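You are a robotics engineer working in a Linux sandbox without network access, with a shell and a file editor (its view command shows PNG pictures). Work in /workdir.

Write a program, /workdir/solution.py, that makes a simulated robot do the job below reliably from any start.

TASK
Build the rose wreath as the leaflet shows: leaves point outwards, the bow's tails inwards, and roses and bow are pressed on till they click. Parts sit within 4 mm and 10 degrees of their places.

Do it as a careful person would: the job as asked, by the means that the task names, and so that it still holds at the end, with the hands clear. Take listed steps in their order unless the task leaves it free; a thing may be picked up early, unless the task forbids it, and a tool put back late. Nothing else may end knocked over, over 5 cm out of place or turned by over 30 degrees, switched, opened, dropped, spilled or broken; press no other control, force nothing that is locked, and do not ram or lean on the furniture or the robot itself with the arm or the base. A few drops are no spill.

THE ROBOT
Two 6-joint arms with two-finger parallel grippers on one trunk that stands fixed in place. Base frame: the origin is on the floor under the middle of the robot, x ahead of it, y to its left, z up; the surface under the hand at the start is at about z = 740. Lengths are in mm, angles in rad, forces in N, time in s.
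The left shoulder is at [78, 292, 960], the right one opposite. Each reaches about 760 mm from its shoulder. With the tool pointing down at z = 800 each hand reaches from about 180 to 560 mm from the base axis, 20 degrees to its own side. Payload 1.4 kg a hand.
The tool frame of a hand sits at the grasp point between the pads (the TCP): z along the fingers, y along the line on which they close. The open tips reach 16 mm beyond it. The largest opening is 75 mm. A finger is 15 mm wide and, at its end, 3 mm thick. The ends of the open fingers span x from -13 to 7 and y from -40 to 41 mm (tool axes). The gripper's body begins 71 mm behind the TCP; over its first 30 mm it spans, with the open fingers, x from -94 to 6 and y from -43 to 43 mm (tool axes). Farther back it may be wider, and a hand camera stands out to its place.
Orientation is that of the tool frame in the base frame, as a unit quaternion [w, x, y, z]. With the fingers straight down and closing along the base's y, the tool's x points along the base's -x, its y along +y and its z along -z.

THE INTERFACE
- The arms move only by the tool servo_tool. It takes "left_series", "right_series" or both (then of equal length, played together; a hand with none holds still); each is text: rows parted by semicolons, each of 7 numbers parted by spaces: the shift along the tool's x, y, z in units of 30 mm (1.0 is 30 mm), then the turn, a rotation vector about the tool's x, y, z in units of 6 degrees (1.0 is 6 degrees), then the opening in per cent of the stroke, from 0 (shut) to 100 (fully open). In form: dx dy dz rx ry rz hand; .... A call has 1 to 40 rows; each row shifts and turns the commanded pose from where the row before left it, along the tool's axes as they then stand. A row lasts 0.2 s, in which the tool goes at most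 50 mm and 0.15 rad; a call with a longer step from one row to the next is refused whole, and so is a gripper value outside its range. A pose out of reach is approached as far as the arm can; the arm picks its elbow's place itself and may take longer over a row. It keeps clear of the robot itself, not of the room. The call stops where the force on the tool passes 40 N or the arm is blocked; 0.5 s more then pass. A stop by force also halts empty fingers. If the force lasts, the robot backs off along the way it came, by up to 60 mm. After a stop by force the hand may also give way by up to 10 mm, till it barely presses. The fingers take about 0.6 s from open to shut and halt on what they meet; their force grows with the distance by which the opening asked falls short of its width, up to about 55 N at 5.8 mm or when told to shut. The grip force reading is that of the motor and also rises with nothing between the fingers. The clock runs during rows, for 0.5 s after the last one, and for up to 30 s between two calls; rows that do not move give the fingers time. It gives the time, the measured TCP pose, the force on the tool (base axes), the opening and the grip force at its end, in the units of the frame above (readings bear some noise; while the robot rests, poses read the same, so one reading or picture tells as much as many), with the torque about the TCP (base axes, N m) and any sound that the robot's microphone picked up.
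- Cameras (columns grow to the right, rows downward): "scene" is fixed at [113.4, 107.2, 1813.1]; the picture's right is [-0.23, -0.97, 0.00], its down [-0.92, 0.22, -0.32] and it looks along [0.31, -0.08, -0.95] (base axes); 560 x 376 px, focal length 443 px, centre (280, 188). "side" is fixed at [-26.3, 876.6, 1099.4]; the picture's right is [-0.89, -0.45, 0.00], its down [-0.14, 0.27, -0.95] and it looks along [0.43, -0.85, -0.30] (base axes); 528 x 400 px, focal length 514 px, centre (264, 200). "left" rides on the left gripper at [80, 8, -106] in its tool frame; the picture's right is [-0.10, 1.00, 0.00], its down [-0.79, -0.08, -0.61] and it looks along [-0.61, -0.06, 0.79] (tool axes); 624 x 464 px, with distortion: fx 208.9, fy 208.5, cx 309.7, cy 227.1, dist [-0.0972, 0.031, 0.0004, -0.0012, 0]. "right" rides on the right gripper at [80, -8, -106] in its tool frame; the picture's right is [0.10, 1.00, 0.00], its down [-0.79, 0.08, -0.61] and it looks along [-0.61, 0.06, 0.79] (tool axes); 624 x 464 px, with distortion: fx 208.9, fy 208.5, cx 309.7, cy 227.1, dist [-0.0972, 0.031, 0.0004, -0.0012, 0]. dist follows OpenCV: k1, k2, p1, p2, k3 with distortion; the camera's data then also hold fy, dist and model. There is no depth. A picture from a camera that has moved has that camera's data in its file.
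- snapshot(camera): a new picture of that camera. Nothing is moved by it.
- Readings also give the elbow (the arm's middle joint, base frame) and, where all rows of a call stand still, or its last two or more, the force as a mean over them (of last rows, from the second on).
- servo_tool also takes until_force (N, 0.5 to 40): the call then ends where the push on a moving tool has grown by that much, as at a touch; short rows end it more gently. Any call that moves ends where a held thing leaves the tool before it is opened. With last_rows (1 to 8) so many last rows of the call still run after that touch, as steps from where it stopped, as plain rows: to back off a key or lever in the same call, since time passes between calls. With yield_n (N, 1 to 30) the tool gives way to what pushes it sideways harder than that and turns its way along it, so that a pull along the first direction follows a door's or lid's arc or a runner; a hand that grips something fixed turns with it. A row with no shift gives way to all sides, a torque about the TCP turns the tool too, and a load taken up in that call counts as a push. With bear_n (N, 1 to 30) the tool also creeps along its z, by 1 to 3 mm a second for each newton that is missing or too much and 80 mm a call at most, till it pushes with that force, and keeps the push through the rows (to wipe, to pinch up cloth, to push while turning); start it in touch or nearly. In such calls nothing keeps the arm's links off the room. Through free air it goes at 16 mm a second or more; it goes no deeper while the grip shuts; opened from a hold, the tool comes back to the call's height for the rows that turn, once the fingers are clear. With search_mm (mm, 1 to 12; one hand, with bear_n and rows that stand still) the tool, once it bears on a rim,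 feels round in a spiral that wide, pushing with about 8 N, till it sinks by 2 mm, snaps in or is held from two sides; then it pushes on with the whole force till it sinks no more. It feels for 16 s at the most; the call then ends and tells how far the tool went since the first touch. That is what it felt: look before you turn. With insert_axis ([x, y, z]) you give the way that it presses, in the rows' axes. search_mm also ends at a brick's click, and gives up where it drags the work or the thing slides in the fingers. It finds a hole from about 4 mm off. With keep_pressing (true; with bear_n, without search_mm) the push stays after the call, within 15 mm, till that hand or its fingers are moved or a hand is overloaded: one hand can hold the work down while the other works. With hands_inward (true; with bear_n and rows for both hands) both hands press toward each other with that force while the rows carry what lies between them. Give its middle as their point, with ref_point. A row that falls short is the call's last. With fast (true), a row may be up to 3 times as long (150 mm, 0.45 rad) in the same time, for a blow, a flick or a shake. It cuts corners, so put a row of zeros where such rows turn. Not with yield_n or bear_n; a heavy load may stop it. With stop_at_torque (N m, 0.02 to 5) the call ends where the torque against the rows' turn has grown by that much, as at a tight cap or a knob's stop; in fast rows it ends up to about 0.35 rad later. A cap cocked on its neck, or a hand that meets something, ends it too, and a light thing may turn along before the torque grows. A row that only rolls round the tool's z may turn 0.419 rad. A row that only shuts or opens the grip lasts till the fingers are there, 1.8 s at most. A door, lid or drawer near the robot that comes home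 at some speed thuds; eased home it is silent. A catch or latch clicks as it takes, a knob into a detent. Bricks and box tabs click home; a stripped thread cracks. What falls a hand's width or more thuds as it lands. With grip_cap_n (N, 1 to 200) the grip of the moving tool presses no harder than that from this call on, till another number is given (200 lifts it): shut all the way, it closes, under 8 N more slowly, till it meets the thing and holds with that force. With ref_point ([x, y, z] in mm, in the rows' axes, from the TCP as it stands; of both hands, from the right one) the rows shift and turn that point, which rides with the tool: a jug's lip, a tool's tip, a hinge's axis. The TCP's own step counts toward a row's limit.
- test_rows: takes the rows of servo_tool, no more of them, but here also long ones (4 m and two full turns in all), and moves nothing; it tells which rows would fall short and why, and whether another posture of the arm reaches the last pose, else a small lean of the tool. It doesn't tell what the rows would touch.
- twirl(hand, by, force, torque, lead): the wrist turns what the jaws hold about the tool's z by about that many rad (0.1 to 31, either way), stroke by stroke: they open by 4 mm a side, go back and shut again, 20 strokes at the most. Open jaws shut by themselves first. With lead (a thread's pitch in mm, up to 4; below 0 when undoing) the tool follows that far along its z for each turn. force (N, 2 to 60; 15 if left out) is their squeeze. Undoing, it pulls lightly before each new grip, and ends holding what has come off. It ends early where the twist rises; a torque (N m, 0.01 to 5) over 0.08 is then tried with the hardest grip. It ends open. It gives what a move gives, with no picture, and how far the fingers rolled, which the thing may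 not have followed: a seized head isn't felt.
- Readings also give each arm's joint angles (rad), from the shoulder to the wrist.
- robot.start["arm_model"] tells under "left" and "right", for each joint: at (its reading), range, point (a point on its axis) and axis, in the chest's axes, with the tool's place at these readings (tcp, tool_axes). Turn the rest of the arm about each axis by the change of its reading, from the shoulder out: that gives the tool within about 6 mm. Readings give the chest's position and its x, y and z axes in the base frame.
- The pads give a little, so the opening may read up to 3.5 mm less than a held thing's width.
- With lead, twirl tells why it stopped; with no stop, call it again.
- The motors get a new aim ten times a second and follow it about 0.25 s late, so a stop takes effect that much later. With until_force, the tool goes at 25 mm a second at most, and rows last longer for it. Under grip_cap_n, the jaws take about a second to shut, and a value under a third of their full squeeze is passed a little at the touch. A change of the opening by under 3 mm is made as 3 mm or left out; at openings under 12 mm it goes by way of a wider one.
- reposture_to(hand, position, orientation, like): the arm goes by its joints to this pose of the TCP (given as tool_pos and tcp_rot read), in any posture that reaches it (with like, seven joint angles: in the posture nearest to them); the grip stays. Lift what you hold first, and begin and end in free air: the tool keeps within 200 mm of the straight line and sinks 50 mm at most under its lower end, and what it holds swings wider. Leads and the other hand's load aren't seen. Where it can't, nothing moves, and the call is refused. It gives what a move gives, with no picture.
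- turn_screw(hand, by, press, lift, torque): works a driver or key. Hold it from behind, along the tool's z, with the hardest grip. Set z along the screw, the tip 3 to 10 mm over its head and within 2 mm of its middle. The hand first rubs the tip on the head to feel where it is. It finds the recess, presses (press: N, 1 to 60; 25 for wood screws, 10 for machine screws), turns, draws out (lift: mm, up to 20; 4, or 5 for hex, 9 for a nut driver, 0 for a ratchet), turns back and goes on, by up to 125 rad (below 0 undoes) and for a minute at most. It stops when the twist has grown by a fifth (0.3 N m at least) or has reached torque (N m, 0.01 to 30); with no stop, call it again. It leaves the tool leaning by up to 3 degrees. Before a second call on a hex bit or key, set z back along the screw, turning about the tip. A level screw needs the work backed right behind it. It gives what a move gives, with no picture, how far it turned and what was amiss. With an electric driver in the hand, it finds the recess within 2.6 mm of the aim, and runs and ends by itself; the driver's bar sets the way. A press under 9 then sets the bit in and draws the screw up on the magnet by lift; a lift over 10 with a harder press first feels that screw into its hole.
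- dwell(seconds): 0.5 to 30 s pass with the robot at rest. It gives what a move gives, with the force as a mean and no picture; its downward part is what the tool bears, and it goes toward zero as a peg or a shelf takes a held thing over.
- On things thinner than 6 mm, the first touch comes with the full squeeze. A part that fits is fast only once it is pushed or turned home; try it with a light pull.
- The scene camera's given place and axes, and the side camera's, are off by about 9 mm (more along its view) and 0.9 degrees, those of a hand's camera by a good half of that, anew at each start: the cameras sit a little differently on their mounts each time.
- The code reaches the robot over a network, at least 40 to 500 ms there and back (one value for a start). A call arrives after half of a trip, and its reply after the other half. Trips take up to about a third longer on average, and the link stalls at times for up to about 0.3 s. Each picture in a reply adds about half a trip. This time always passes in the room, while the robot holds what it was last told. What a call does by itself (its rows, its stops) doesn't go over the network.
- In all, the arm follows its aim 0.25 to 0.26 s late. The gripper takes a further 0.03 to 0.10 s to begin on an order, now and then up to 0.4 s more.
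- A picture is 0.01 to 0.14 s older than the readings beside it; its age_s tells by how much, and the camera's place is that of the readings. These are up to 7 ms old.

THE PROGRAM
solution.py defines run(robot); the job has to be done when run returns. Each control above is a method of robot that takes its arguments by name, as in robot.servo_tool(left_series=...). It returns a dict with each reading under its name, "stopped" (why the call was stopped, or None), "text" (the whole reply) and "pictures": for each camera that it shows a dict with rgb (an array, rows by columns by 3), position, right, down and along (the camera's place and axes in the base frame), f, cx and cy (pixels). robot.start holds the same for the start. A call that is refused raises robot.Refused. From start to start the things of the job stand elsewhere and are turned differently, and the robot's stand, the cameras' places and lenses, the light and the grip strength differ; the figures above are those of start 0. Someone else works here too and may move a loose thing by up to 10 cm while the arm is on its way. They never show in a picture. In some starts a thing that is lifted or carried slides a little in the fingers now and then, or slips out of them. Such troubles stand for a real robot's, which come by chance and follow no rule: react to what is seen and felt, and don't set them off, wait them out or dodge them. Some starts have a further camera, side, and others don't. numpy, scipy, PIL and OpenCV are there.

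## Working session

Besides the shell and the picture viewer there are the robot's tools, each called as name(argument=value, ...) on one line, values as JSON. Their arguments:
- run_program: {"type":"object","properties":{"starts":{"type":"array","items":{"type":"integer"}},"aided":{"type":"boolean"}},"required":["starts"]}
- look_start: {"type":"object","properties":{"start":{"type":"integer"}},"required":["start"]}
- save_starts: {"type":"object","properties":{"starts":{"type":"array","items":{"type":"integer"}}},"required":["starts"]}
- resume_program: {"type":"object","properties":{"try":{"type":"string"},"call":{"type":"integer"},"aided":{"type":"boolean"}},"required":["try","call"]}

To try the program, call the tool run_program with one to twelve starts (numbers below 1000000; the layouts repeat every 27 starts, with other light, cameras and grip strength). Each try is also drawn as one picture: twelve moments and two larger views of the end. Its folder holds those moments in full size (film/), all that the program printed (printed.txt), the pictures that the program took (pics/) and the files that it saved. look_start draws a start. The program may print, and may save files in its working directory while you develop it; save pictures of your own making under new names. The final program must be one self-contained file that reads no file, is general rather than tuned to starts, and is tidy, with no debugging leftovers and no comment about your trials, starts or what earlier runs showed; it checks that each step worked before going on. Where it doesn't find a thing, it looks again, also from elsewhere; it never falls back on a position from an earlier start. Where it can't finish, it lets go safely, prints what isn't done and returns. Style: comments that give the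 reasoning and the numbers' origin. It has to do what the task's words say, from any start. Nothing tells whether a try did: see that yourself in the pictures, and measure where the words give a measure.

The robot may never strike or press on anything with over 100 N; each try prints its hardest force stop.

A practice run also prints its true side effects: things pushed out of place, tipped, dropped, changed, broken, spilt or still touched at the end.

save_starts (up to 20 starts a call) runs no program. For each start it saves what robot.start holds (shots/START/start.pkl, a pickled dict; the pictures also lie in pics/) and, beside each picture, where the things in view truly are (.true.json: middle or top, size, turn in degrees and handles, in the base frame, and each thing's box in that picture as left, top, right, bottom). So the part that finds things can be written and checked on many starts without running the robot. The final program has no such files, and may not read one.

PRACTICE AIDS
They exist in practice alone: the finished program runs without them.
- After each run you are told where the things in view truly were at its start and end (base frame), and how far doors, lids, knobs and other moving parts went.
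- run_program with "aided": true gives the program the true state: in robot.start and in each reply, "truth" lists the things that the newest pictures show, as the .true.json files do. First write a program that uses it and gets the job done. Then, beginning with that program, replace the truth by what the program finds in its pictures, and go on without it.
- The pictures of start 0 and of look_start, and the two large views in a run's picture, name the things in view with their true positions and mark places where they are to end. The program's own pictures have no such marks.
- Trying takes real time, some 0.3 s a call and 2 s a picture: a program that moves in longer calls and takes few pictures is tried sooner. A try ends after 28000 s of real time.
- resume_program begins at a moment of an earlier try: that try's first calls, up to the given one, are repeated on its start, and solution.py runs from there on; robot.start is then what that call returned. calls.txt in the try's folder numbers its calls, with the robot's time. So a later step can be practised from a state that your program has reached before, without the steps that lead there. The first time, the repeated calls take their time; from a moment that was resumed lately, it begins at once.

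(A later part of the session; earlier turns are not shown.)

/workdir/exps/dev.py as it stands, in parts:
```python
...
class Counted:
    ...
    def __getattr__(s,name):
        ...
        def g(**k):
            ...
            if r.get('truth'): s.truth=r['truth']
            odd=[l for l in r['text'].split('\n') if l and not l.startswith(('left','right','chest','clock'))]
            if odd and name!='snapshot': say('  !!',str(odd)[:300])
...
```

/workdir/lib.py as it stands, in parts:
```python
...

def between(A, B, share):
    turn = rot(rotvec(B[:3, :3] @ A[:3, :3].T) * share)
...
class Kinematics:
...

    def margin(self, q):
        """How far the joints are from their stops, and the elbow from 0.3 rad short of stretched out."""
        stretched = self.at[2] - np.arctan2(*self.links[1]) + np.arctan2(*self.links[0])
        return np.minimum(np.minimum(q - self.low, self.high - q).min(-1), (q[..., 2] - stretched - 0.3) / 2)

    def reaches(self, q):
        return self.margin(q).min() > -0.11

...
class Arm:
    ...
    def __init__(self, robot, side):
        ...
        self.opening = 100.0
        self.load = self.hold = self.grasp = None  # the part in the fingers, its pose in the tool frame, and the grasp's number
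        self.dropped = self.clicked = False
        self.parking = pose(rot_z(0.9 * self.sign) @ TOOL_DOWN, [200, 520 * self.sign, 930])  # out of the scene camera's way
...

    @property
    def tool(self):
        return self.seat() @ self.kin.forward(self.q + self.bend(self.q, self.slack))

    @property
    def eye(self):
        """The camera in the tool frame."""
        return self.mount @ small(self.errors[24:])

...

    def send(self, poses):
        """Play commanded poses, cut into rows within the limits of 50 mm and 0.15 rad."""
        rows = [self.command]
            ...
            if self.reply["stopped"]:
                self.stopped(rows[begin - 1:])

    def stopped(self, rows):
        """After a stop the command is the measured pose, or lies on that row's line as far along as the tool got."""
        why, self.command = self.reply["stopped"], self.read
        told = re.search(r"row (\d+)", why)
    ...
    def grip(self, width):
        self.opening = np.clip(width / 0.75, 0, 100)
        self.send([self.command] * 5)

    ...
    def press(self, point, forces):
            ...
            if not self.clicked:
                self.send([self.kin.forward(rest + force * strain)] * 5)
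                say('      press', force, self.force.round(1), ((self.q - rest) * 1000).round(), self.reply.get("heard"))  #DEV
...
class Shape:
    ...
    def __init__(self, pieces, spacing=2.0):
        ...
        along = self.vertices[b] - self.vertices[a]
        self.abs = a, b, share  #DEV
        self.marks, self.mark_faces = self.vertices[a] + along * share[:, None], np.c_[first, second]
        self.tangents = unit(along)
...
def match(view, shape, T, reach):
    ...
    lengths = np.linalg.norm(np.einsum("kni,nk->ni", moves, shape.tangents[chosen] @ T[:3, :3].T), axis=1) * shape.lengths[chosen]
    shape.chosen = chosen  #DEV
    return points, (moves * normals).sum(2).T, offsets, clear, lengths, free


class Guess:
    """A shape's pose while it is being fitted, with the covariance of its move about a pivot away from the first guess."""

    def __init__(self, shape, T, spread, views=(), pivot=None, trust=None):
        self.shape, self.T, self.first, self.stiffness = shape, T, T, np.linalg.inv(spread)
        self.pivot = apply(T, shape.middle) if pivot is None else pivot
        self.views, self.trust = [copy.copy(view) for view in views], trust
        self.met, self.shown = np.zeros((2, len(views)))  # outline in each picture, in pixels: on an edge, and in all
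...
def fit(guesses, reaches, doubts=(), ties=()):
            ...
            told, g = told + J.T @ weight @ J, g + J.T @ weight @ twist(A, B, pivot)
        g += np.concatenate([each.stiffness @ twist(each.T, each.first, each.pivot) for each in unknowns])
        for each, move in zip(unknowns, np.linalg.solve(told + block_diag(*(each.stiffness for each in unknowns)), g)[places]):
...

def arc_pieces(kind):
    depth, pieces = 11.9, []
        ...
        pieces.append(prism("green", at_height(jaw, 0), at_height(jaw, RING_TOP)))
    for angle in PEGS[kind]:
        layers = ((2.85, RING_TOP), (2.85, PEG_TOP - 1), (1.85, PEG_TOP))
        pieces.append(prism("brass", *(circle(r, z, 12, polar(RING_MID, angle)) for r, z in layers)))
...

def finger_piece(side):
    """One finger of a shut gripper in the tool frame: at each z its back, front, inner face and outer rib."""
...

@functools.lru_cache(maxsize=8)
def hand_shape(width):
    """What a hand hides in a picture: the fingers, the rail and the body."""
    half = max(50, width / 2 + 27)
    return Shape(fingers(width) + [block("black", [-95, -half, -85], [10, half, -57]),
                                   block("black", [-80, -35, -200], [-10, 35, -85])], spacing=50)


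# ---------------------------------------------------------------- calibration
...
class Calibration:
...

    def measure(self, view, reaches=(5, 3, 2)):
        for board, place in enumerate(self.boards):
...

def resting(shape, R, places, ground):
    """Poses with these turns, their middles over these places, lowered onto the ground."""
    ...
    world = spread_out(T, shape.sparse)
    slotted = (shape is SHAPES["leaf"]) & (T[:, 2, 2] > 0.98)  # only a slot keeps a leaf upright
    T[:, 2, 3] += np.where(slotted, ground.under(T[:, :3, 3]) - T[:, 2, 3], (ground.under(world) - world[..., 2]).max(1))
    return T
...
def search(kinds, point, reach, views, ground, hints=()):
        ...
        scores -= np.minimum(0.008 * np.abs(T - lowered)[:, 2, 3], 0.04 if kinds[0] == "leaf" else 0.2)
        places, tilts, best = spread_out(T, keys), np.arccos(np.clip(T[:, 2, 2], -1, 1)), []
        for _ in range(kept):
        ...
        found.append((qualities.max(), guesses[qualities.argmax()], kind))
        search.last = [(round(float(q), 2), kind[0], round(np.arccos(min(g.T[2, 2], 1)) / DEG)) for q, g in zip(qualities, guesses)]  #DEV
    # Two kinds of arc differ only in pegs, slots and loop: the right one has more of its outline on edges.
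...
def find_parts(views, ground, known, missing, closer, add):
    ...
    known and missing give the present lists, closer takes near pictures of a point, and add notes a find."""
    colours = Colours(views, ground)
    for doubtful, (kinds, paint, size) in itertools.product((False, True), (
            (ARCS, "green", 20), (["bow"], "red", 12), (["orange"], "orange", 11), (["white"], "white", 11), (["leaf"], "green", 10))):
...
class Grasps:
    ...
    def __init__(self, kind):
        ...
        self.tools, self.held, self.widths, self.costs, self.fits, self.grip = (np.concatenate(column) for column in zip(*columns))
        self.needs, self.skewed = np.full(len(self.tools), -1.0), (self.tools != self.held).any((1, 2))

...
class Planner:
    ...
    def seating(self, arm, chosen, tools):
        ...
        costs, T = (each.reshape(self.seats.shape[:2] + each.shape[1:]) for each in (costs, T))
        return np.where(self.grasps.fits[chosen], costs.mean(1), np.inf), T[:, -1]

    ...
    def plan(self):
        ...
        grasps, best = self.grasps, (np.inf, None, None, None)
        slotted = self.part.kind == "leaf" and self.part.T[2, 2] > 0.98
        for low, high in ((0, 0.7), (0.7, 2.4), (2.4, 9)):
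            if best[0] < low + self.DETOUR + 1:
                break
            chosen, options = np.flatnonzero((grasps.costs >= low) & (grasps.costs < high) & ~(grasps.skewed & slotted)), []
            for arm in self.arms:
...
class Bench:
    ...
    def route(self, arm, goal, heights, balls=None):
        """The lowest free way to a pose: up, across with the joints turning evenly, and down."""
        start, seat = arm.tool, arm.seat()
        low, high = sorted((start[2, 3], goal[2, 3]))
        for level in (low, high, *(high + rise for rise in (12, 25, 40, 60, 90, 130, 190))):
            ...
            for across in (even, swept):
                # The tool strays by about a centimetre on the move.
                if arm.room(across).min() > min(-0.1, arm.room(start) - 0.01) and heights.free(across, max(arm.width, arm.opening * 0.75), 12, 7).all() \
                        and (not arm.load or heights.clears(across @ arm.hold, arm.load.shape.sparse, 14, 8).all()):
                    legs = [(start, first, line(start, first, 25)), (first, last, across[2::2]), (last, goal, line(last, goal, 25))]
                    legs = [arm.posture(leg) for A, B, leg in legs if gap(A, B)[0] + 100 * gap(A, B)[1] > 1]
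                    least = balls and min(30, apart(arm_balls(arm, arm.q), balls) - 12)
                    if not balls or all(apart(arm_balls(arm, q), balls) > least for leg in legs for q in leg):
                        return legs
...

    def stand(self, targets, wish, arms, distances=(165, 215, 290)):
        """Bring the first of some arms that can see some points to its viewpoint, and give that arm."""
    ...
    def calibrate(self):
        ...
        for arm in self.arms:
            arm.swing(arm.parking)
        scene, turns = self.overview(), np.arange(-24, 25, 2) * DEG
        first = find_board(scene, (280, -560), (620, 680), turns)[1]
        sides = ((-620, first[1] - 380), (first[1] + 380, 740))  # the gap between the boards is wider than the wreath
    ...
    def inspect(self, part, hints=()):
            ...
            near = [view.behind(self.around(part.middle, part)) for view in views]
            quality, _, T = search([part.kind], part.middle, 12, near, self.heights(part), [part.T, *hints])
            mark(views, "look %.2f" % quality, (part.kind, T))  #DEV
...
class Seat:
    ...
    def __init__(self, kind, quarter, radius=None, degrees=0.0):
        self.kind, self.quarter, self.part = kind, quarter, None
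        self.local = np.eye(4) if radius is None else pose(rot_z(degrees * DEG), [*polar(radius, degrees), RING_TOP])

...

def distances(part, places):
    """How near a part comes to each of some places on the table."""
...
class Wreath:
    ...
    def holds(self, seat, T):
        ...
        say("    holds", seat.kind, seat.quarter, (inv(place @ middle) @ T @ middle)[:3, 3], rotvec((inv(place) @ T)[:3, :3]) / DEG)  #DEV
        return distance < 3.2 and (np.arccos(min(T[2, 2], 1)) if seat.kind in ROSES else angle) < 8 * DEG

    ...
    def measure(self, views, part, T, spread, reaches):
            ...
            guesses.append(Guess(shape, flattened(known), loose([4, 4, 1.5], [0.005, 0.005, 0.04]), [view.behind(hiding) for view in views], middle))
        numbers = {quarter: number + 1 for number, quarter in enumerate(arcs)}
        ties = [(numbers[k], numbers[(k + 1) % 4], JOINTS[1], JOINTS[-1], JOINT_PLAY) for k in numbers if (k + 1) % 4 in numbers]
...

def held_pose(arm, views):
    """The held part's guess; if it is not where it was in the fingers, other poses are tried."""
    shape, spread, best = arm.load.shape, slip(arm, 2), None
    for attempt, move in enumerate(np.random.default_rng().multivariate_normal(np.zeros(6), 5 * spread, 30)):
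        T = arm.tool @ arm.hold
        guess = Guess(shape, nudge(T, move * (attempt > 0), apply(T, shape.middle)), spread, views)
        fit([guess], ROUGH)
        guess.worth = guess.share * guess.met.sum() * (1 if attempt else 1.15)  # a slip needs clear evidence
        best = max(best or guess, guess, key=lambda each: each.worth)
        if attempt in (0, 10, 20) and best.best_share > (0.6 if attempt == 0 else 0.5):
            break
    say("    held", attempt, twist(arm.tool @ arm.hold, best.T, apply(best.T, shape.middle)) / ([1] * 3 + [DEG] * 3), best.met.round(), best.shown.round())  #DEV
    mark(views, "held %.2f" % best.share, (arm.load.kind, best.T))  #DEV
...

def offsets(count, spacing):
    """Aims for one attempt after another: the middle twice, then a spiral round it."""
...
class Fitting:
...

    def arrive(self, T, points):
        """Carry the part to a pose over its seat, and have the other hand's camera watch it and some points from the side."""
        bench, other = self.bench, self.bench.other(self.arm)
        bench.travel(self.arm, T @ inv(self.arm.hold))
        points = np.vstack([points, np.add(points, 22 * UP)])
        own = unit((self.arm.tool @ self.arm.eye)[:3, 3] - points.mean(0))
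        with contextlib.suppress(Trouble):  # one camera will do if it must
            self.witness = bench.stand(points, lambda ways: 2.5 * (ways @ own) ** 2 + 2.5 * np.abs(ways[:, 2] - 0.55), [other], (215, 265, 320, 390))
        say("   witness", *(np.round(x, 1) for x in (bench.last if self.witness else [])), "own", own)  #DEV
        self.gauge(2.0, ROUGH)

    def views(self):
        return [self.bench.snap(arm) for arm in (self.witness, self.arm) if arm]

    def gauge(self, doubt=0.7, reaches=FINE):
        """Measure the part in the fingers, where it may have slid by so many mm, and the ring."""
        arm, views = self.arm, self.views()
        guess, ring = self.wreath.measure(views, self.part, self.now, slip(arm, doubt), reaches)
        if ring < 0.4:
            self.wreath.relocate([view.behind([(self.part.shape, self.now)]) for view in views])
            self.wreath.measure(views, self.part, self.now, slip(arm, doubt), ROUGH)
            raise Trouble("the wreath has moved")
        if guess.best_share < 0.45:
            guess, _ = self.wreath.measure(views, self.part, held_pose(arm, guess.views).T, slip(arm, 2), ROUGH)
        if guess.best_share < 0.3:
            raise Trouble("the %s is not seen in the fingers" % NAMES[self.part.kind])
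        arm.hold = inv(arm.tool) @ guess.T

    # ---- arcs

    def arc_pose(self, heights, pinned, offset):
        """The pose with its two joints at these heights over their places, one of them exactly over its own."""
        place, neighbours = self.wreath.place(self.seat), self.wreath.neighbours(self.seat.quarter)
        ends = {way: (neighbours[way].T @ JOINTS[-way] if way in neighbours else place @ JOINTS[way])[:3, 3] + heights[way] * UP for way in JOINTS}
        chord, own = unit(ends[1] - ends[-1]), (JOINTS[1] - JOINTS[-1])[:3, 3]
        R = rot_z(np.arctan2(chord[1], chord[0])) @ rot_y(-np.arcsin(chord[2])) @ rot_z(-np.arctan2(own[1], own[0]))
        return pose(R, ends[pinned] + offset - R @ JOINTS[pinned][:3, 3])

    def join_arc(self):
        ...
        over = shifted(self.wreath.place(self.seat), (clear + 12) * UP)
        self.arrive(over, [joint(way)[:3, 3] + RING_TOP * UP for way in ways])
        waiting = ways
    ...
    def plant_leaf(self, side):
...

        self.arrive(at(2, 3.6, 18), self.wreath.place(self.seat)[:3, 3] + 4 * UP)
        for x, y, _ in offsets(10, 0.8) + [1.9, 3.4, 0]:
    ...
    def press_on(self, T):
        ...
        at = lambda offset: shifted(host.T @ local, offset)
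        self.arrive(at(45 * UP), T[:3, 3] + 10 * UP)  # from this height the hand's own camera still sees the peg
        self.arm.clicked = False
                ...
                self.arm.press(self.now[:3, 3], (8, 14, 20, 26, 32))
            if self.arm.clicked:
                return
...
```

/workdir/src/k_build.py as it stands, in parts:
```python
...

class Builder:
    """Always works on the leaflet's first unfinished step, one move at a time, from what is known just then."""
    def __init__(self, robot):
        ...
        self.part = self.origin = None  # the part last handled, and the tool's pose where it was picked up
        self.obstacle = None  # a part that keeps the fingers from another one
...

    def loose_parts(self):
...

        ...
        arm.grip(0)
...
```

```bash
cd /workdir && export OMP_NUM_THREADS=1 && cat > tmp/t.py <<'E'
from seen import *
b=state('048_start9',358); bench=b.bench; arm,other=bench.arms
p=b.part
cost,arm,grasp,T=b.planner(p,True)[1].plan()
goal=T@pose(None,[0,0,-APPROACH])
print(arm.side,goal.round(2),arm.posture(goal).round(2),arm.q.round(2),arm.tool[:3,3],other.tool[:3,3])
H=bench.airspace(); balls=arm_balls(other,other.q)
print('apart',apart(arm_balls(arm,arm.q),balls),apart(arm_balls(arm,arm.posture(goal)),balls))
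for l in (0,20,40,60,90,130,190):
    G=shifted(goal,l*UP)[None]; S=shifted(arm.tool,l*UP)[None]
    print(l,H.free(G,75,12,7),H.free(S,75,12,7),arm.room(G),arm.room(S))
print(bench.route(arm,goal,H,None) is None)
im=np.clip(bench.ground.top-740,0,250).astype(np.uint8); cv2.imwrite('tmp/a.png',cv2.applyColorMap((np.sqrt(im/250)*255).astype(np.uint8),cv2.COLORMAP_JET)[::-1,::-1])
E
python3 -c "import sys; sys.path.insert(0,'.'); exec(open('tmp/t.py').read())" | sed -E 's/  +/ /g'; python3 seen.py 048_start9 0 92-143,1035-1052 6
```

```text
left [[ -0.19 -0.98 0.01 445.31]
 [ -0.98 0.19 0. 263.84]
 [ -0. -0. -1. 813.47]
 [ 0. 0. 0. 1. ]] [-0.02 0.62 1.7 0.84 1.61 1.34] [-0.58 0.73 1.38 0.86 0.96 -1.47] [496.11 504.71 857.26] [ 199.31 -520.31 927.49]
apart 523.466322214018 512.9563690661906
0 [ True] [False] [0.58] [0.42]
20 [ True] [False] [0.56] [0.4]
40 [ True] [False] [0.54] [0.37]
60 [ True] [False] [0.49] [0.34]
90 [ True] [False] [0.38] [0.28]
130 [ True] [False] [0.23] [0.17]
190 [ True] [False] [-0.02] [-0.26]
True
```

View /workdir/tmp/seen.png

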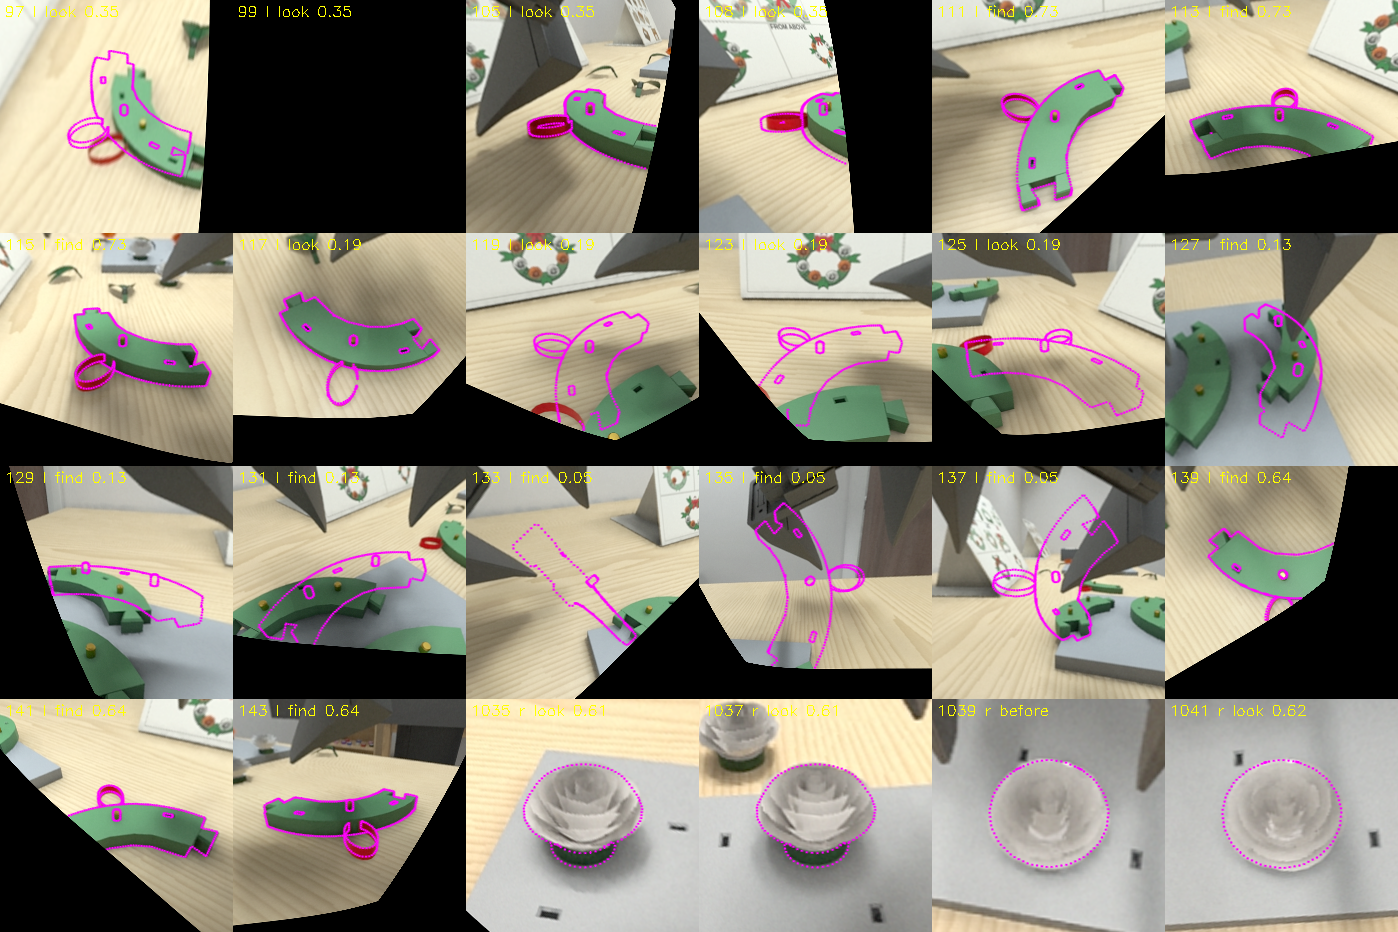

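```bash
cd /workdir && export OMP_NUM_THREADS=1 && sed -n '92,110p' runs/048_start9/calls.txt | tr '\n' ';'; echo; cat > tmp/t.py <<'E'
from seen import *
b=state('048_start9',92); bench=b.bench; arm=bench.arms[0]
print(arm.tool[:3,3],arm.q.round(2), (arm.kin.inverse(arm.command)-arm.q).round(3))
for l in marks('048_start9'):
    if l['call'] in (97,99,105,108,111) and l['tag'][:4] in('look','find'):
        p=picture('048_start9',l['call']); T=l['T']@inv(arm.eye)
        print(l['call'],T[:3,3],arm.posture(T).round(2),arm.room(T).round(2),p.get('age_s'))
g=bench.viewpoints(arm,np.array([[559,26,750.]]),(165,215,290),lambda w:np.abs(w[:,2]-.9)*3,bench.airspace())
T=next(g); print(T[:3,3],arm.posture(T).round(2))
legs=bench.route(arm,T,bench.airspace()); 
for leg in legs: print(len(leg),leg[0].round(2),leg[-1].round(2), arm.kin.margin(leg).min().round(2))
E
python3 -c "import sys; sys.path.insert(0,'.'); exec(open('tmp/t.py').read())" | sed -E 's/  +/ /g'
```

```text
92 220.1 s servo_tool;93 225.0 s servo_tool;94 227.0 s servo_tool;95 227.9 s servo_tool;96 230.6 s servo_tool;97 230.8 s snapshot;98 233.5 s servo_tool;99 233.7 s snapshot;100 236.1 s servo_tool;101 241.7 s servo_tool;102 241.9 s snapshot;103 243.2 s servo_tool;104 246.6 s servo_tool;105 246.8 s snapshot;106 249.2 s servo_tool;107 251.3 s servo_tool;108 251.5 s snapshot;109 256.8 s servo_tool;110 259.3 s servo_tool;
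[209.61 520.22 927.76] [-0.99 0.15 1.87 1.13 1.57 -0.09] [-0. 0.02 -0.02 0.01 -0.01 -0.01]
97 [ 574.42 315.01 1078.91] [ 0.03 0.82 0.31 1.41 1.7 -0.46] -0.11 0.093
99 [ 448.29 570.62 1219.16] [-0.59 0.53 0.33 1.34 1.62 -0.24] -0.1 0.117
97 [ 574.42 315.01 1078.91] [ 0.03 0.82 0.31 1.41 1.7 -0.46] -0.11 0.093
99 [ 448.29 570.62 1219.16] [-0.59 0.53 0.33 1.34 1.62 -0.24] -0.1 0.117
105 [607.83 123.63 782.07] [ 0.41 0.93 1.45 -0. 1.88 -0.29] 0.46 0.101
108 [565.12 186.8 763.05] [0.31 0.89 1.5 0.25 1.95 0.22] 0.48 0.121
111 [580.04 53.48 835.49] [0.34 0.86 1.34 0.32 1.47 0.95] 0.4 0.103
[586.38 -18.35 827.34] [ 0.62 0.99 1.13 0.33 1.69 -1. ]
6 [-0.99 0.11 1.83 1.21 1.57 -0.09] [-0.99 0.05 1.47 1.64 1.57 -0.08] -0.1
21 [-0.91 0.07 1.43 1.61 1.58 -0.13] [ 0.62 0.69 0.74 1.03 1.69 -1. ] -0.07
10 [ 0.62 0.68 0.86 0.92 1.69 -1. ] [ 0.62 0.99 1.13 0.33 1.69 -1. ] 0.16
```

View /workdir/tmp/a.png

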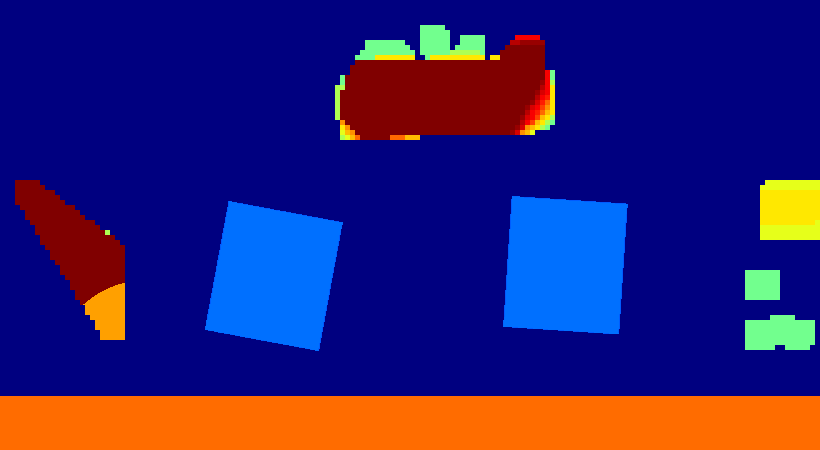

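```bash
cd /workdir && cat ed.py && cp -r src src_old2 && cat > tmp/e.py <<'E'
from ed import *
# --- geometry helper, joint margins
sub('a','''def between(A, B, share):''','''def tilt_of(T):
    return np.arccos(np.clip(T[..., 2, 2], -1, 1))


def between(A, B, share):''')
swap('a','    def margin(self, q):','    def reaches(','''    def margin(self, q):
        """How far the joints are from their stops, and the elbow from 0.3 rad short of stretched out; at -0.1 either is used up."""
        stretched = self.at[2] - np.arctan2(*self.links[1]) + np.arctan2(*self.links[0])
        stops = np.minimum(q - self.low, self.high - q).min(-1)
        return np.minimum(np.minimum(stops, 4 * stops - 0.18), (q[..., 2] - stretched - 0.3) / 2)

''')
# --- arm
sub('b','''        self.load = self.hold = self.grasp = None  # the part in the fingers, its pose in the tool frame, and the grasp's number
''','''        self.load = self.grasp = None  # the part in the fingers, and the grasp's number
        self.hold = self.anchor = None  # its pose in the tool frame: as last seen, and as it was last known from all sides
''')
sub('b','''    def send(self, poses):
        """Play commanded poses, cut into rows within the limits of 50 mm and 0.15 rad."""''','''    def send(self, poses, lag=50.0):
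        """Play commanded poses, cut into rows within the limits of 50 mm and 0.15 rad; the tool may stay behind by lag."""''')
sub('b','''                self.stopped(rows[begin - 1:])
''','''                self.stopped(rows[begin - 1:])
            if max(np.multiply(gap(self.read, self.command), [1, 300])) > lag:
                self.command = self.read
                raise Trouble("the %s arm fell short" % self.side)
''')
sub('b','self.send([self.kin.forward(rest + force * strain)] * 5)','self.send([self.kin.forward(rest + force * strain)] * 5, np.inf)')
sub('b','self.send([self.command] * 5)','self.send([self.command] * 5, np.inf)')
# --- guesses with a prior of their own
swap('c','class Guess:','        self.pivot =','''class Guess:
    """A shape's pose while it is being fitted, with the covariance of its move about a pivot away from the expected pose."""

    def __init__(self, shape, T, spread, views=(), pivot=None, trust=None, expected=None):
        self.shape, self.T, self.stiffness = shape, T, np.linalg.inv(spread)
        self.expected = T if expected is None else expected
''')
sub('c','''    @property
    def share(self):''','''    @property
    def surprise(self):
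        """How far it lies from the expected pose, in standard deviations."""
        move = twist(self.expected, self.T, self.pivot)
        return np.sqrt(move @ self.stiffness @ move)

    @property
    def share(self):''')
sub('c','twist(each.T, each.first, each.pivot)','twist(each.T, each.expected, each.pivot)')
sub('c','        self.abs = a, b, share  #DEV\n','')
sub('c','    shape.chosen = chosen  #DEV\n','')
# --- an arc with its roses
sub('d','''def finger_piece(side):''','''@functools.lru_cache
def dressed(kind, roses):
    """An arc with roses, each given as its colour and angle.  They hide the pegs, and in their stead show how the ring is turned."""
    seated = [(material, points + [*polar(RING_MID, angle), RING_TOP], faces) for colour, angle in roses for material, points, faces in rose_pieces(colour)]
    return Shape(arc_pieces(kind, [angle for _, angle in roses]) + seated)


def finger_piece(side):''')
sub('d','def arc_pieces(kind):','def arc_pieces(kind, covered=()):')
sub('d','    for angle in PEGS[kind]:\n        layers','    for angle in set(PEGS[kind]) - set(covered):\n        layers')
# --- finding
sub('fa','np.arccos(np.clip(T[:, 2, 2], -1, 1)), []','tilt_of(T), []')
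sub('fa','round(np.arccos(min(g.T[2, 2], 1)) / DEG)','round(np.nan_to_num(tilt_of(g.T)) / DEG)')
sub('fa','    colours = Colours(views, ground)\n','    colours = Colours([view.behind(known()) for view in views], ground)\n')
# --- wreath
sub('i','''        self.kind, self.quarter, self.part = kind, quarter, None
''','''        self.kind, self.quarter, self.degrees, self.part = kind, quarter, degrees, None
''')
sub('i','(np.arccos(min(T[2, 2], 1)) if','(tilt_of(T) if')
swap('i','    def measure(self','        numbers = {quarter','''    def measure(self, views, part, T, spread, reaches, expected=None):
        """Fit a part and the ring together, and update the ring; gives the part's guess and the ring's share of outline found.

        The last camera is taken as exact, so that everything comes out as that arm reckons, whatever its small errors."""
        bench, middle = self.bench, self.frame[:3, 3]
        arcs = {quarter: arc for quarter, arc in self.arcs.items() if arc is not part}
        roses = [seat for seat in self.seats if seat.kind in ROSES and seat.part not in (None, part)]
        views = [view.behind(bench.around(middle, part, *arcs.values(), *(seat.part for seat in roses), radius=240)) for view in views]
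        ring = [(dressed(arc.kind, tuple((seat.kind, seat.degrees) for seat in roses if seat.quarter == quarter)), arc.T) for quarter, arc in arcs.items()]
        # One arc on another makes no edge to go by.
        hiding = ring if part.kind in ARCS else [(seat.part.shape, seat.part.T) for seat in roses]
        guesses = [Guess(part.shape, T, spread, [view.behind(hiding) for view in views], expected=expected)]
        for number, (shape, known) in enumerate(ring):
            others = [view.behind([(part.shape, T)] + ring[:number] + ring[number + 1:]) for view in views]
            guesses.append(Guess(shape, flattened(known), loose([4, 4, 1.5], [0.005, 0.005, 0.04]), others, middle, sharp_edged))
''')
sub('i','''def distances(part, places):''','''def sharp_edged(points):
    """On a dressed arc, the petals' outline is less exact than the rest."""
    return np.where(points[:, 2] > PEG_TOP + 0.1, 0.3, 1)


def distances(part, places):''')
# --- bench
sub('h','''                # The tool strays by about a centimetre on the move.
                if arm.room(across).min() > min(-0.1, arm.room(start) - 0.01) and heights.free(across, max(arm.width, arm.opening * 0.75), 12, 7).all() \\
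                        and (not arm.load or heights.clears(across @ arm.hold, arm.load.shape.sparse, 14, 8).all()):
''','''                # The tool strays by about a centimetre on the move; the ends may lie closer than that beside something tall.
                free = heights.free(across, width, 12, 7)
                if level > high + 30:
                    close = np.linalg.norm(across[:, None, :3, 3] - across[[0, -1], :3, 3], axis=2).min(1) < 40
                    free[close] = heights.free(across[close], width, -4, 7)
                if arm.room(across).min() > least and free.all() and (not arm.load or heights.clears(across @ arm.hold, arm.load.shape.sparse, 14, 8).all()):
''')
sub('h','''        start, seat = arm.tool, arm.seat()
''','''        start, seat, width = arm.tool, arm.seat(), max(arm.width, arm.opening * 0.75)
        least = min(-0.04, arm.room(start) - 0.01, arm.room(goal) - 0.01)
''')
sub('h','''                    least = balls and min(30, apart(arm_balls(arm, arm.q), balls) - 12)
                    if not balls or all(apart(arm_balls(arm, q), balls) > least for leg in legs for q in leg):''','''                    berth = balls and min(30, apart(arm_balls(arm, arm.q), balls) - 12)
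                    if not balls or all(apart(arm_balls(arm, q), balls) > berth for leg in legs for q in leg):''')
sub('h','''            arm.swing(arm.parking)
        self.calibration.start(views)''','''            arm.swing(arm.parking)
            views.append(self.snap(arm))
        self.calibration.start(views)''')
sub('h','search([part.kind], part.middle, 12, near','search([part.kind], part.middle, 25 if last else 12, near')
sub('h','def stand(self, targets, wish, arms','def stand(self, targets, wish, arms')
# --- grasps
sub('g','''        self.needs, self.skewed =''','''        # From above, a rose's petals hide its socket from the hand's camera, and so its tilt.
        self.blind = (kind in ROSES) * 0.7 * ramp(unit(spread_out(self.held, np.array([[80, 0, -106]]))[:, 0])[:, 2], 0.75, 0.95)
        self.needs, self.skewed =''')
sub('g','np.where(self.grasps.fits[chosen], costs.mean(1), np.inf)','np.where(self.grasps.fits[chosen], costs.mean(1) + self.grasps.blind[chosen], np.inf)')
# --- fitting
swap('j','def held_pose','    say("    held"','''def held_pose(arm, views):
    """The held part's guess; if it is not where it was in the fingers, other poses are tried."""
    shape, expected, best = arm.load.shape, arm.tool @ arm.anchor, None
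    for attempt, move in enumerate(np.random.default_rng().multivariate_normal(np.zeros(6), slip(arm, 4.5), 30)):
        T = nudge(expected, move, apply(expected, shape.middle)) if attempt else arm.tool @ arm.hold
        guess = Guess(shape, T, slip(arm, 4 if attempt else 1.5), views, expected=expected)
        fit([guess], ROUGH)
        guess.worth = guess.share * guess.met.sum() * (1 if attempt else 1.25)  # a slip needs clear evidence
        best = max(best or guess, guess, key=lambda each: each.worth)
        if attempt in (0, 10, 20) and best.best_share > (0.6 if attempt == 0 else 0.5):
            break
''')
sub('j','''def offsets(count, spacing):''','''def screened(ways, point, screens):
    """For each direction, whether one of some points stands in the way of seeing a point from there."""
    along = ways @ (screens - point).T
    return ((along > 0) & (((screens - point) ** 2).sum(1) - along ** 2 < 4.5 ** 2)).any(1)


def offsets(count, spacing):''')
swap('j','    def arrive(self','        say("   witness"','''    def arrive(self, T, points):
        """Carry the part to a pose over its seat, and have the other hand's camera watch some points of it from the side."""
        bench, arm, shape = self.bench, self.arm, self.part.shape
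        bench.travel(arm, T @ inv(arm.hold))
        body = shape.sparse[np.linalg.norm(shape.sparse[:, None] - points, axis=2).min(1) > 16]
        screens = np.vstack([apply(T, body), apply(arm.tool, Shape(fingers(arm.width), 50).sparse)])
        watched, seated = apply(T, points), apply(self.wreath.place(self.seat), points)
        own = unit((arm.tool @ arm.eye)[:3, 3] - seated.mean(0))

        def wish(ways):
            return 2.5 * ((ways @ own) ** 2 + np.abs(ways[:, 2] - 0.5) + np.mean([screened(ways, point, screens) for point in watched], 0))

        with contextlib.suppress(Trouble):  # one camera will do if it must
            self.witness = bench.stand(np.vstack([seated + 8 * UP, seated + 28 * UP]), wish, [bench.other(arm)], (215, 265, 320, 390))
''')
sub('j','''        self.gauge(2.0, ROUGH)
''','''        self.gauge(1.5, ROUGH)
        arm.anchor = arm.hold
''')
swap('j','    def gauge(self','    # ---- arcs','''    def gauge(self, doubt=0.7, reaches=FINE):
        """Measure the ring, and the part in the fingers, where it may have slid from its anchor by so many mm.

        Were the anchor moved each time, the part would creep along whichever way the pictures tell the least of."""
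        arm, views = self.arm, self.views()
        guess, ring = self.wreath.measure(views, self.part, self.now, slip(arm, doubt), reaches, arm.tool @ arm.anchor)
        if ring < 0.4:
            self.wreath.relocate([view.behind([(self.part.shape, self.now)]) for view in views])
            self.wreath.measure(views, self.part, self.now, slip(arm, doubt), ROUGH)
            raise Trouble("the wreath has moved")
        slipped = guess.surprise > 3.5
        if guess.best_share < 0.45:
            T = held_pose(arm, guess.views).T
            slipped = gap(T, guess.T)[0] > 2
            guess = self.wreath.measure(views, self.part, T, slip(arm, 1.5), ROUGH)[0] if slipped else guess
        if guess.best_share < 0.3:
            raise Trouble("the %s is not seen in the fingers" % NAMES[self.part.kind])
        arm.hold = inv(arm.tool) @ guess.T
        say("      off anchor", twist(arm.tool @ arm.anchor, guess.T, guess.pivot) / ([1] * 3 + [DEG] * 3), "%.1f" % guess.surprise, slipped)  #DEV
        if slipped:
            arm.anchor = arm.hold

''')
sub('j','self.arrive(over, [joint(way)[:3, 3] + RING_TOP * UP for way in ways])','self.arrive(over, np.array([JOINTS[way][:3, 3] + RING_TOP * UP for way in ways]))')
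sub('j','self.arrive(at(2, 3.6, 18), self.wreath.place(self.seat)[:3, 3] + 4 * UP)','self.arrive(at(2, 3.6, 18), np.array([[0, 0, -8.0], [0, 0, -2]]))')
swap('j','        self.arrive(at(45 * UP)','            if self.arm.clicked:','''        height = lambda: (self.now - at(0))[2, 3]
        self.arrive(at(40 * UP), np.array([[0, 0, 3.0]]))  # from this height the hand's own camera still sees the peg
        self.arm.clicked, drift = False, np.zeros(3)  # how the joints' friction bends the way down
        for offset in offsets(10, 0.8):
            self.go(at(offset - drift + 12 * UP), 1.5, step=6)
            self.gauge()
            self.go(at(offset - drift + 10 * UP), 0.7)
            over = self.now
            say("   peg over", (self.now - at(0))[:3, 3])  #DEV
            self.go(at(offset - drift + 1.5 * UP), step=2, touching=True)
            say("   peg down", (self.now - at(0))[:3, 3], self.arm.force)  #DEV
            drift += 0.4 * ((self.now - over)[:3, 3] * [1, 1, 0] - drift)
            if 4.5 < height() < 6:  # on top of the peg it stays at 7 mm; this may be the socket's mouth
                self.arm.press(self.now[:3, 3], (6,))
                say("   peg pushed", (self.now - at(0))[:3, 3])  #DEV
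            if height() <= 4.5:
                self.arm.press(self.now[:3, 3], (8, 14, 20, 26, 32))
''')
# --- picking
swap('k','    def pick(self','    def release(','''    def pick(self, arm, part, grasp, T):
        bench, grasps = self.bench, grasps_of(part.kind)
        arm.opening = grasps.needs[grasp] / 0.75
        bench.travel(arm, T @ pose(None, [0, 0, -APPROACH]))
        view = bench.snap(arm)
        guess = Guess(part.shape, part.T, loose(1.5, 0.015), [view.behind(bench.around(part.middle, part))])
        fit([guess], ROUGH)
        say("    before", twist(part.T, guess.T, part.middle)[:3], guess.met.round(), guess.shown.round(), "%.2f" % cover(part.shape, guess.views, part.middle, 0)(guess.T[None])[0])  #DEV
        mark(guess.views, "before", (part.kind, guess.T))  #DEV
        if not is_there(guess):
            raise Trouble("the %s has been moved" % NAMES[part.kind])
        T = self.origin = guess.T @ inv(part.T) @ T
        arm.go(T @ pose(None, [0, 0, -APPROACH / 2]), 2.5, step=10)
        arm.go(T, 1.5, step=6)
        miss = (inv(arm.tool) @ T)[:3, 3] * [1, 0, 1]  # the closing fingers take out the rest
        arm.grip(0)
        say("    width", arm.width, grasps.widths[grasp], (inv(T) @ arm.tool)[:3, 3], miss)  #DEV
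        arm.hold = arm.anchor = shifted(inv(grasps.held[grasp].astype(float)), miss)
        arm.load, arm.grasp, self.mishaps = part, grasp, 0
        if abs(arm.width + 1 - grasps.widths[grasp]) < 5:  # the pads give a little
            if not slotted(part.shape, part.T) or self.draw_out(arm, view):
                arm.go(bench.raised(arm, arm.tool, T[2, 3] + 30), step=8)
                held = held_pose(arm, [bench.snap(arm)])
                if is_there(held):
                    arm.hold = arm.anchor = inv(arm.tool) @ held.T
                    return
                arm.go(shifted(T, UP), step=6)
        part.failed.add((arm.side, grasps.grip[grasp]))
        self.release(arm)
        part.T = guess.T
        raise Trouble("the %s was not gripped well" % NAMES[part.kind])

    def draw_out(self, arm, before):
        """Draw a leaf out of a slot.  It leans there as far as it can, so it is set upright first: jammed, it would lift the board."""
        leaf, boards = arm.tool @ arm.hold, self.bench.calibration.boards
        board = lying(boards[np.linalg.norm(boards[:, :2] - leaf[:2, 3], axis=1).argmin()])

        def in_place(view):
            guess = Guess(BOARD, board, loose(0.7, 0.003), [view.behind(self.bench.things())], trust=on_top)
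            fit([guess], (2, 2))
            return guess.share

        for lean in (0, 0), (0, -2.5), (2.5, 0), (-2.5, 0), (0, 2.5):
            R = rot_z(heading_of(leaf)) @ rot(np.r_[lean, 0] * DEG)
            upright = pose(R, apply(leaf, -TAB / 2 * UP) + R @ (TAB / 2 * UP)) @ inv(arm.hold)
            arm.go(upright, step=2, touching=True)
            arm.go(shifted(upright, (TAB + 3) * UP), step=2, touching=True)
            shares = in_place(before), in_place(self.bench.snap(arm))
            say("    drawn out", shares)  #DEV
            if shares[1] > 0.65 * shares[0] - 0.1:
                return True
            arm.go(upright, step=2, touching=True)
        return False

''')
sub('k','''class Builder:''','''def is_there(guess):
    """Whether a picture bears a guess out, by its edges or else its colours, or shows too little of it to tell."""
    return guess.share > 0.35 or guess.shown.sum() < 40 or cover(guess.shape, guess.views, guess.pivot, 0)(guess.T[None])[0] > 0.6


class Builder:''')
sub('fa','''def resting(shape, R, places, ground):''','''def slotted(shape, T):
    """Only a slot keeps a leaf upright."""
    return (shape is SHAPES["leaf"]) & (T[..., 2, 2] > 0.98)


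def resting(shape, R, places, ground):''')
sub('fa','''    slotted = (shape is SHAPES["leaf"]) & (T[:, 2, 2] > 0.98)  # only a slot keeps a leaf upright
    T[:, 2, 3] += np.where(slotted, ''','''    T[:, 2, 3] += np.where(slotted(shape, T), ''')
sub('g','''        slotted = self.part.kind == "leaf" and self.part.T[2, 2] > 0.98
''','''        fixed = slotted(self.part.shape, self.part.T)
''')
sub('g','~(grasps.skewed & slotted)','~(grasps.skewed & fixed)')
sub('k','(np.arccos(min(part.T[2, 2], 1)) / DEG)','(tilt_of(part.T) / DEG)')
sub('k','self.planner(part, part.kind == kind and part is not self.obstacle)[1]','self.planner(part, part.kind == kind)[1]')
sub('k','self.planner(part, part.kind == kind and part is not self.obstacle and self.mishaps < 2)','self.planner(part, part.kind == kind and self.mishaps < 2)')
sub('k','''        if number is None:
            self.obstacle, part.setbacks = None, part.setbacks + 0.5
''','''        self.obstacle = None
        if number is None:
            part.setbacks += 0.5
''')
s=open('src/k_build.py').read().replace('(np.arccos(-T[2, 2]) / DEG)','(180 - tilt_of(T) / DEG)'); open('src/k_build.py','w').write(s)
s=open('exps/dev.py').read()
s=s.replace("if l and not l.startswith(('left','right','chest','clock'))]","if l and not re.match(r'clock|chest|(left|right)_(tool_pos|tcp_rot|ft_force|ft_torque|width|grip_force|joint angles|elbow|mean force):',l)]")
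open('exps/dev.py','w').write(s)
E
python3 -c "import sys; sys.path.insert(0,'.'); exec(open('tmp/e.py').read())" && echo "STOP=lambda b:True" > exps/x.py && python3 build.py exps/dev.py exps/x.py
```

```text
def sub(f,a,b):
    import glob
    f=glob.glob('/workdir/src/%s_*.py'%f)[0] if '/' not in f else f
    s=open(f).read(); assert s.count(a)==1,(f,s.count(a),a); open(f,'w').write(s.replace(a,b))
def swap(f,start,end,new):
    import glob
    f=glob.glob('/workdir/src/%s_*.py'%f)[0]
    s=open(f).read(); assert s.count(start)==1,(f,start); a=s.index(start); b=s.index(end,a+1) if end else len(s); open(f,'w').write(s[:a]+new+s[b:])
```

```bash
cd /workdir && export OMP_NUM_THREADS=1 && cat > tmp/t.py <<'E'
from seen import *
import time
run='048_start1'
b=state(run,1198); bench=b.bench; w=b.wreath; arm=bench.arms[1]; part=arm.load
for s,n in zip(w.seats,Wreath(bench).seats): s.degrees=n.degrees
M={l['call']:l for l in marks(run) if l['tag']=='measure'}
ims=[]
for c in (1203,1227,1255):
    ls=[M[c-1],M[c]]; tools=[l['T']@inv(a.eye) for l,a in zip(ls,bench.arms)]
    views=[View(picture(run,l['call'],l['cam']),l['T'],l['wood'],l['board']).behind([(hand_shape(75),tools[0]),(hand_shape(42),tools[1])]) for l in ls]
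    for arc,(k,T) in zip(w.arcs.values(),M[c]['items'][1:]): arc.T=T
    old=w.arcs[2].T.copy(); T=M[c]['items'][0][1]
    t=time.time(); g,share=w.measure(views,part,T,loose(.7,.02),ROUGH); t=time.time()-t
    P=apply(old,[*polar(80,23.1),14]); d=twist(old,w.arcs[2].T,P)
    print(c,d[:3].round(1),(d[3:]/DEG).round(1),round(share,2),round(t,2))
    roses=[s for s in w.seats if s.kind in ROSES and s.part]
    ring=[(dressed(a.kind,tuple((s.kind,s.degrees) for s in roses if s.quarter==q)),a.T) for q,a in w.arcs.items()]
    for v in g.views: ims.append(overlay(v,ring,P,170,466))
montage(ims,'/workdir/tmp/seen.png',3)
E
python3 -c "import sys; sys.path.insert(0,'.'); exec(open('tmp/t.py').read())" | sed -E 's/  +/ /g'
```

```text
1203 [ 0.1 -0.2 0.2] [0. 0. 0.1] 0.86 0.26
1227 [-0. -0.1 0.1] [-0. -0. 0.] 0.86 0.24
1255 [ 0.1 -0.3 0. ] [0. 0. 0.2] 0.86 0.24
```

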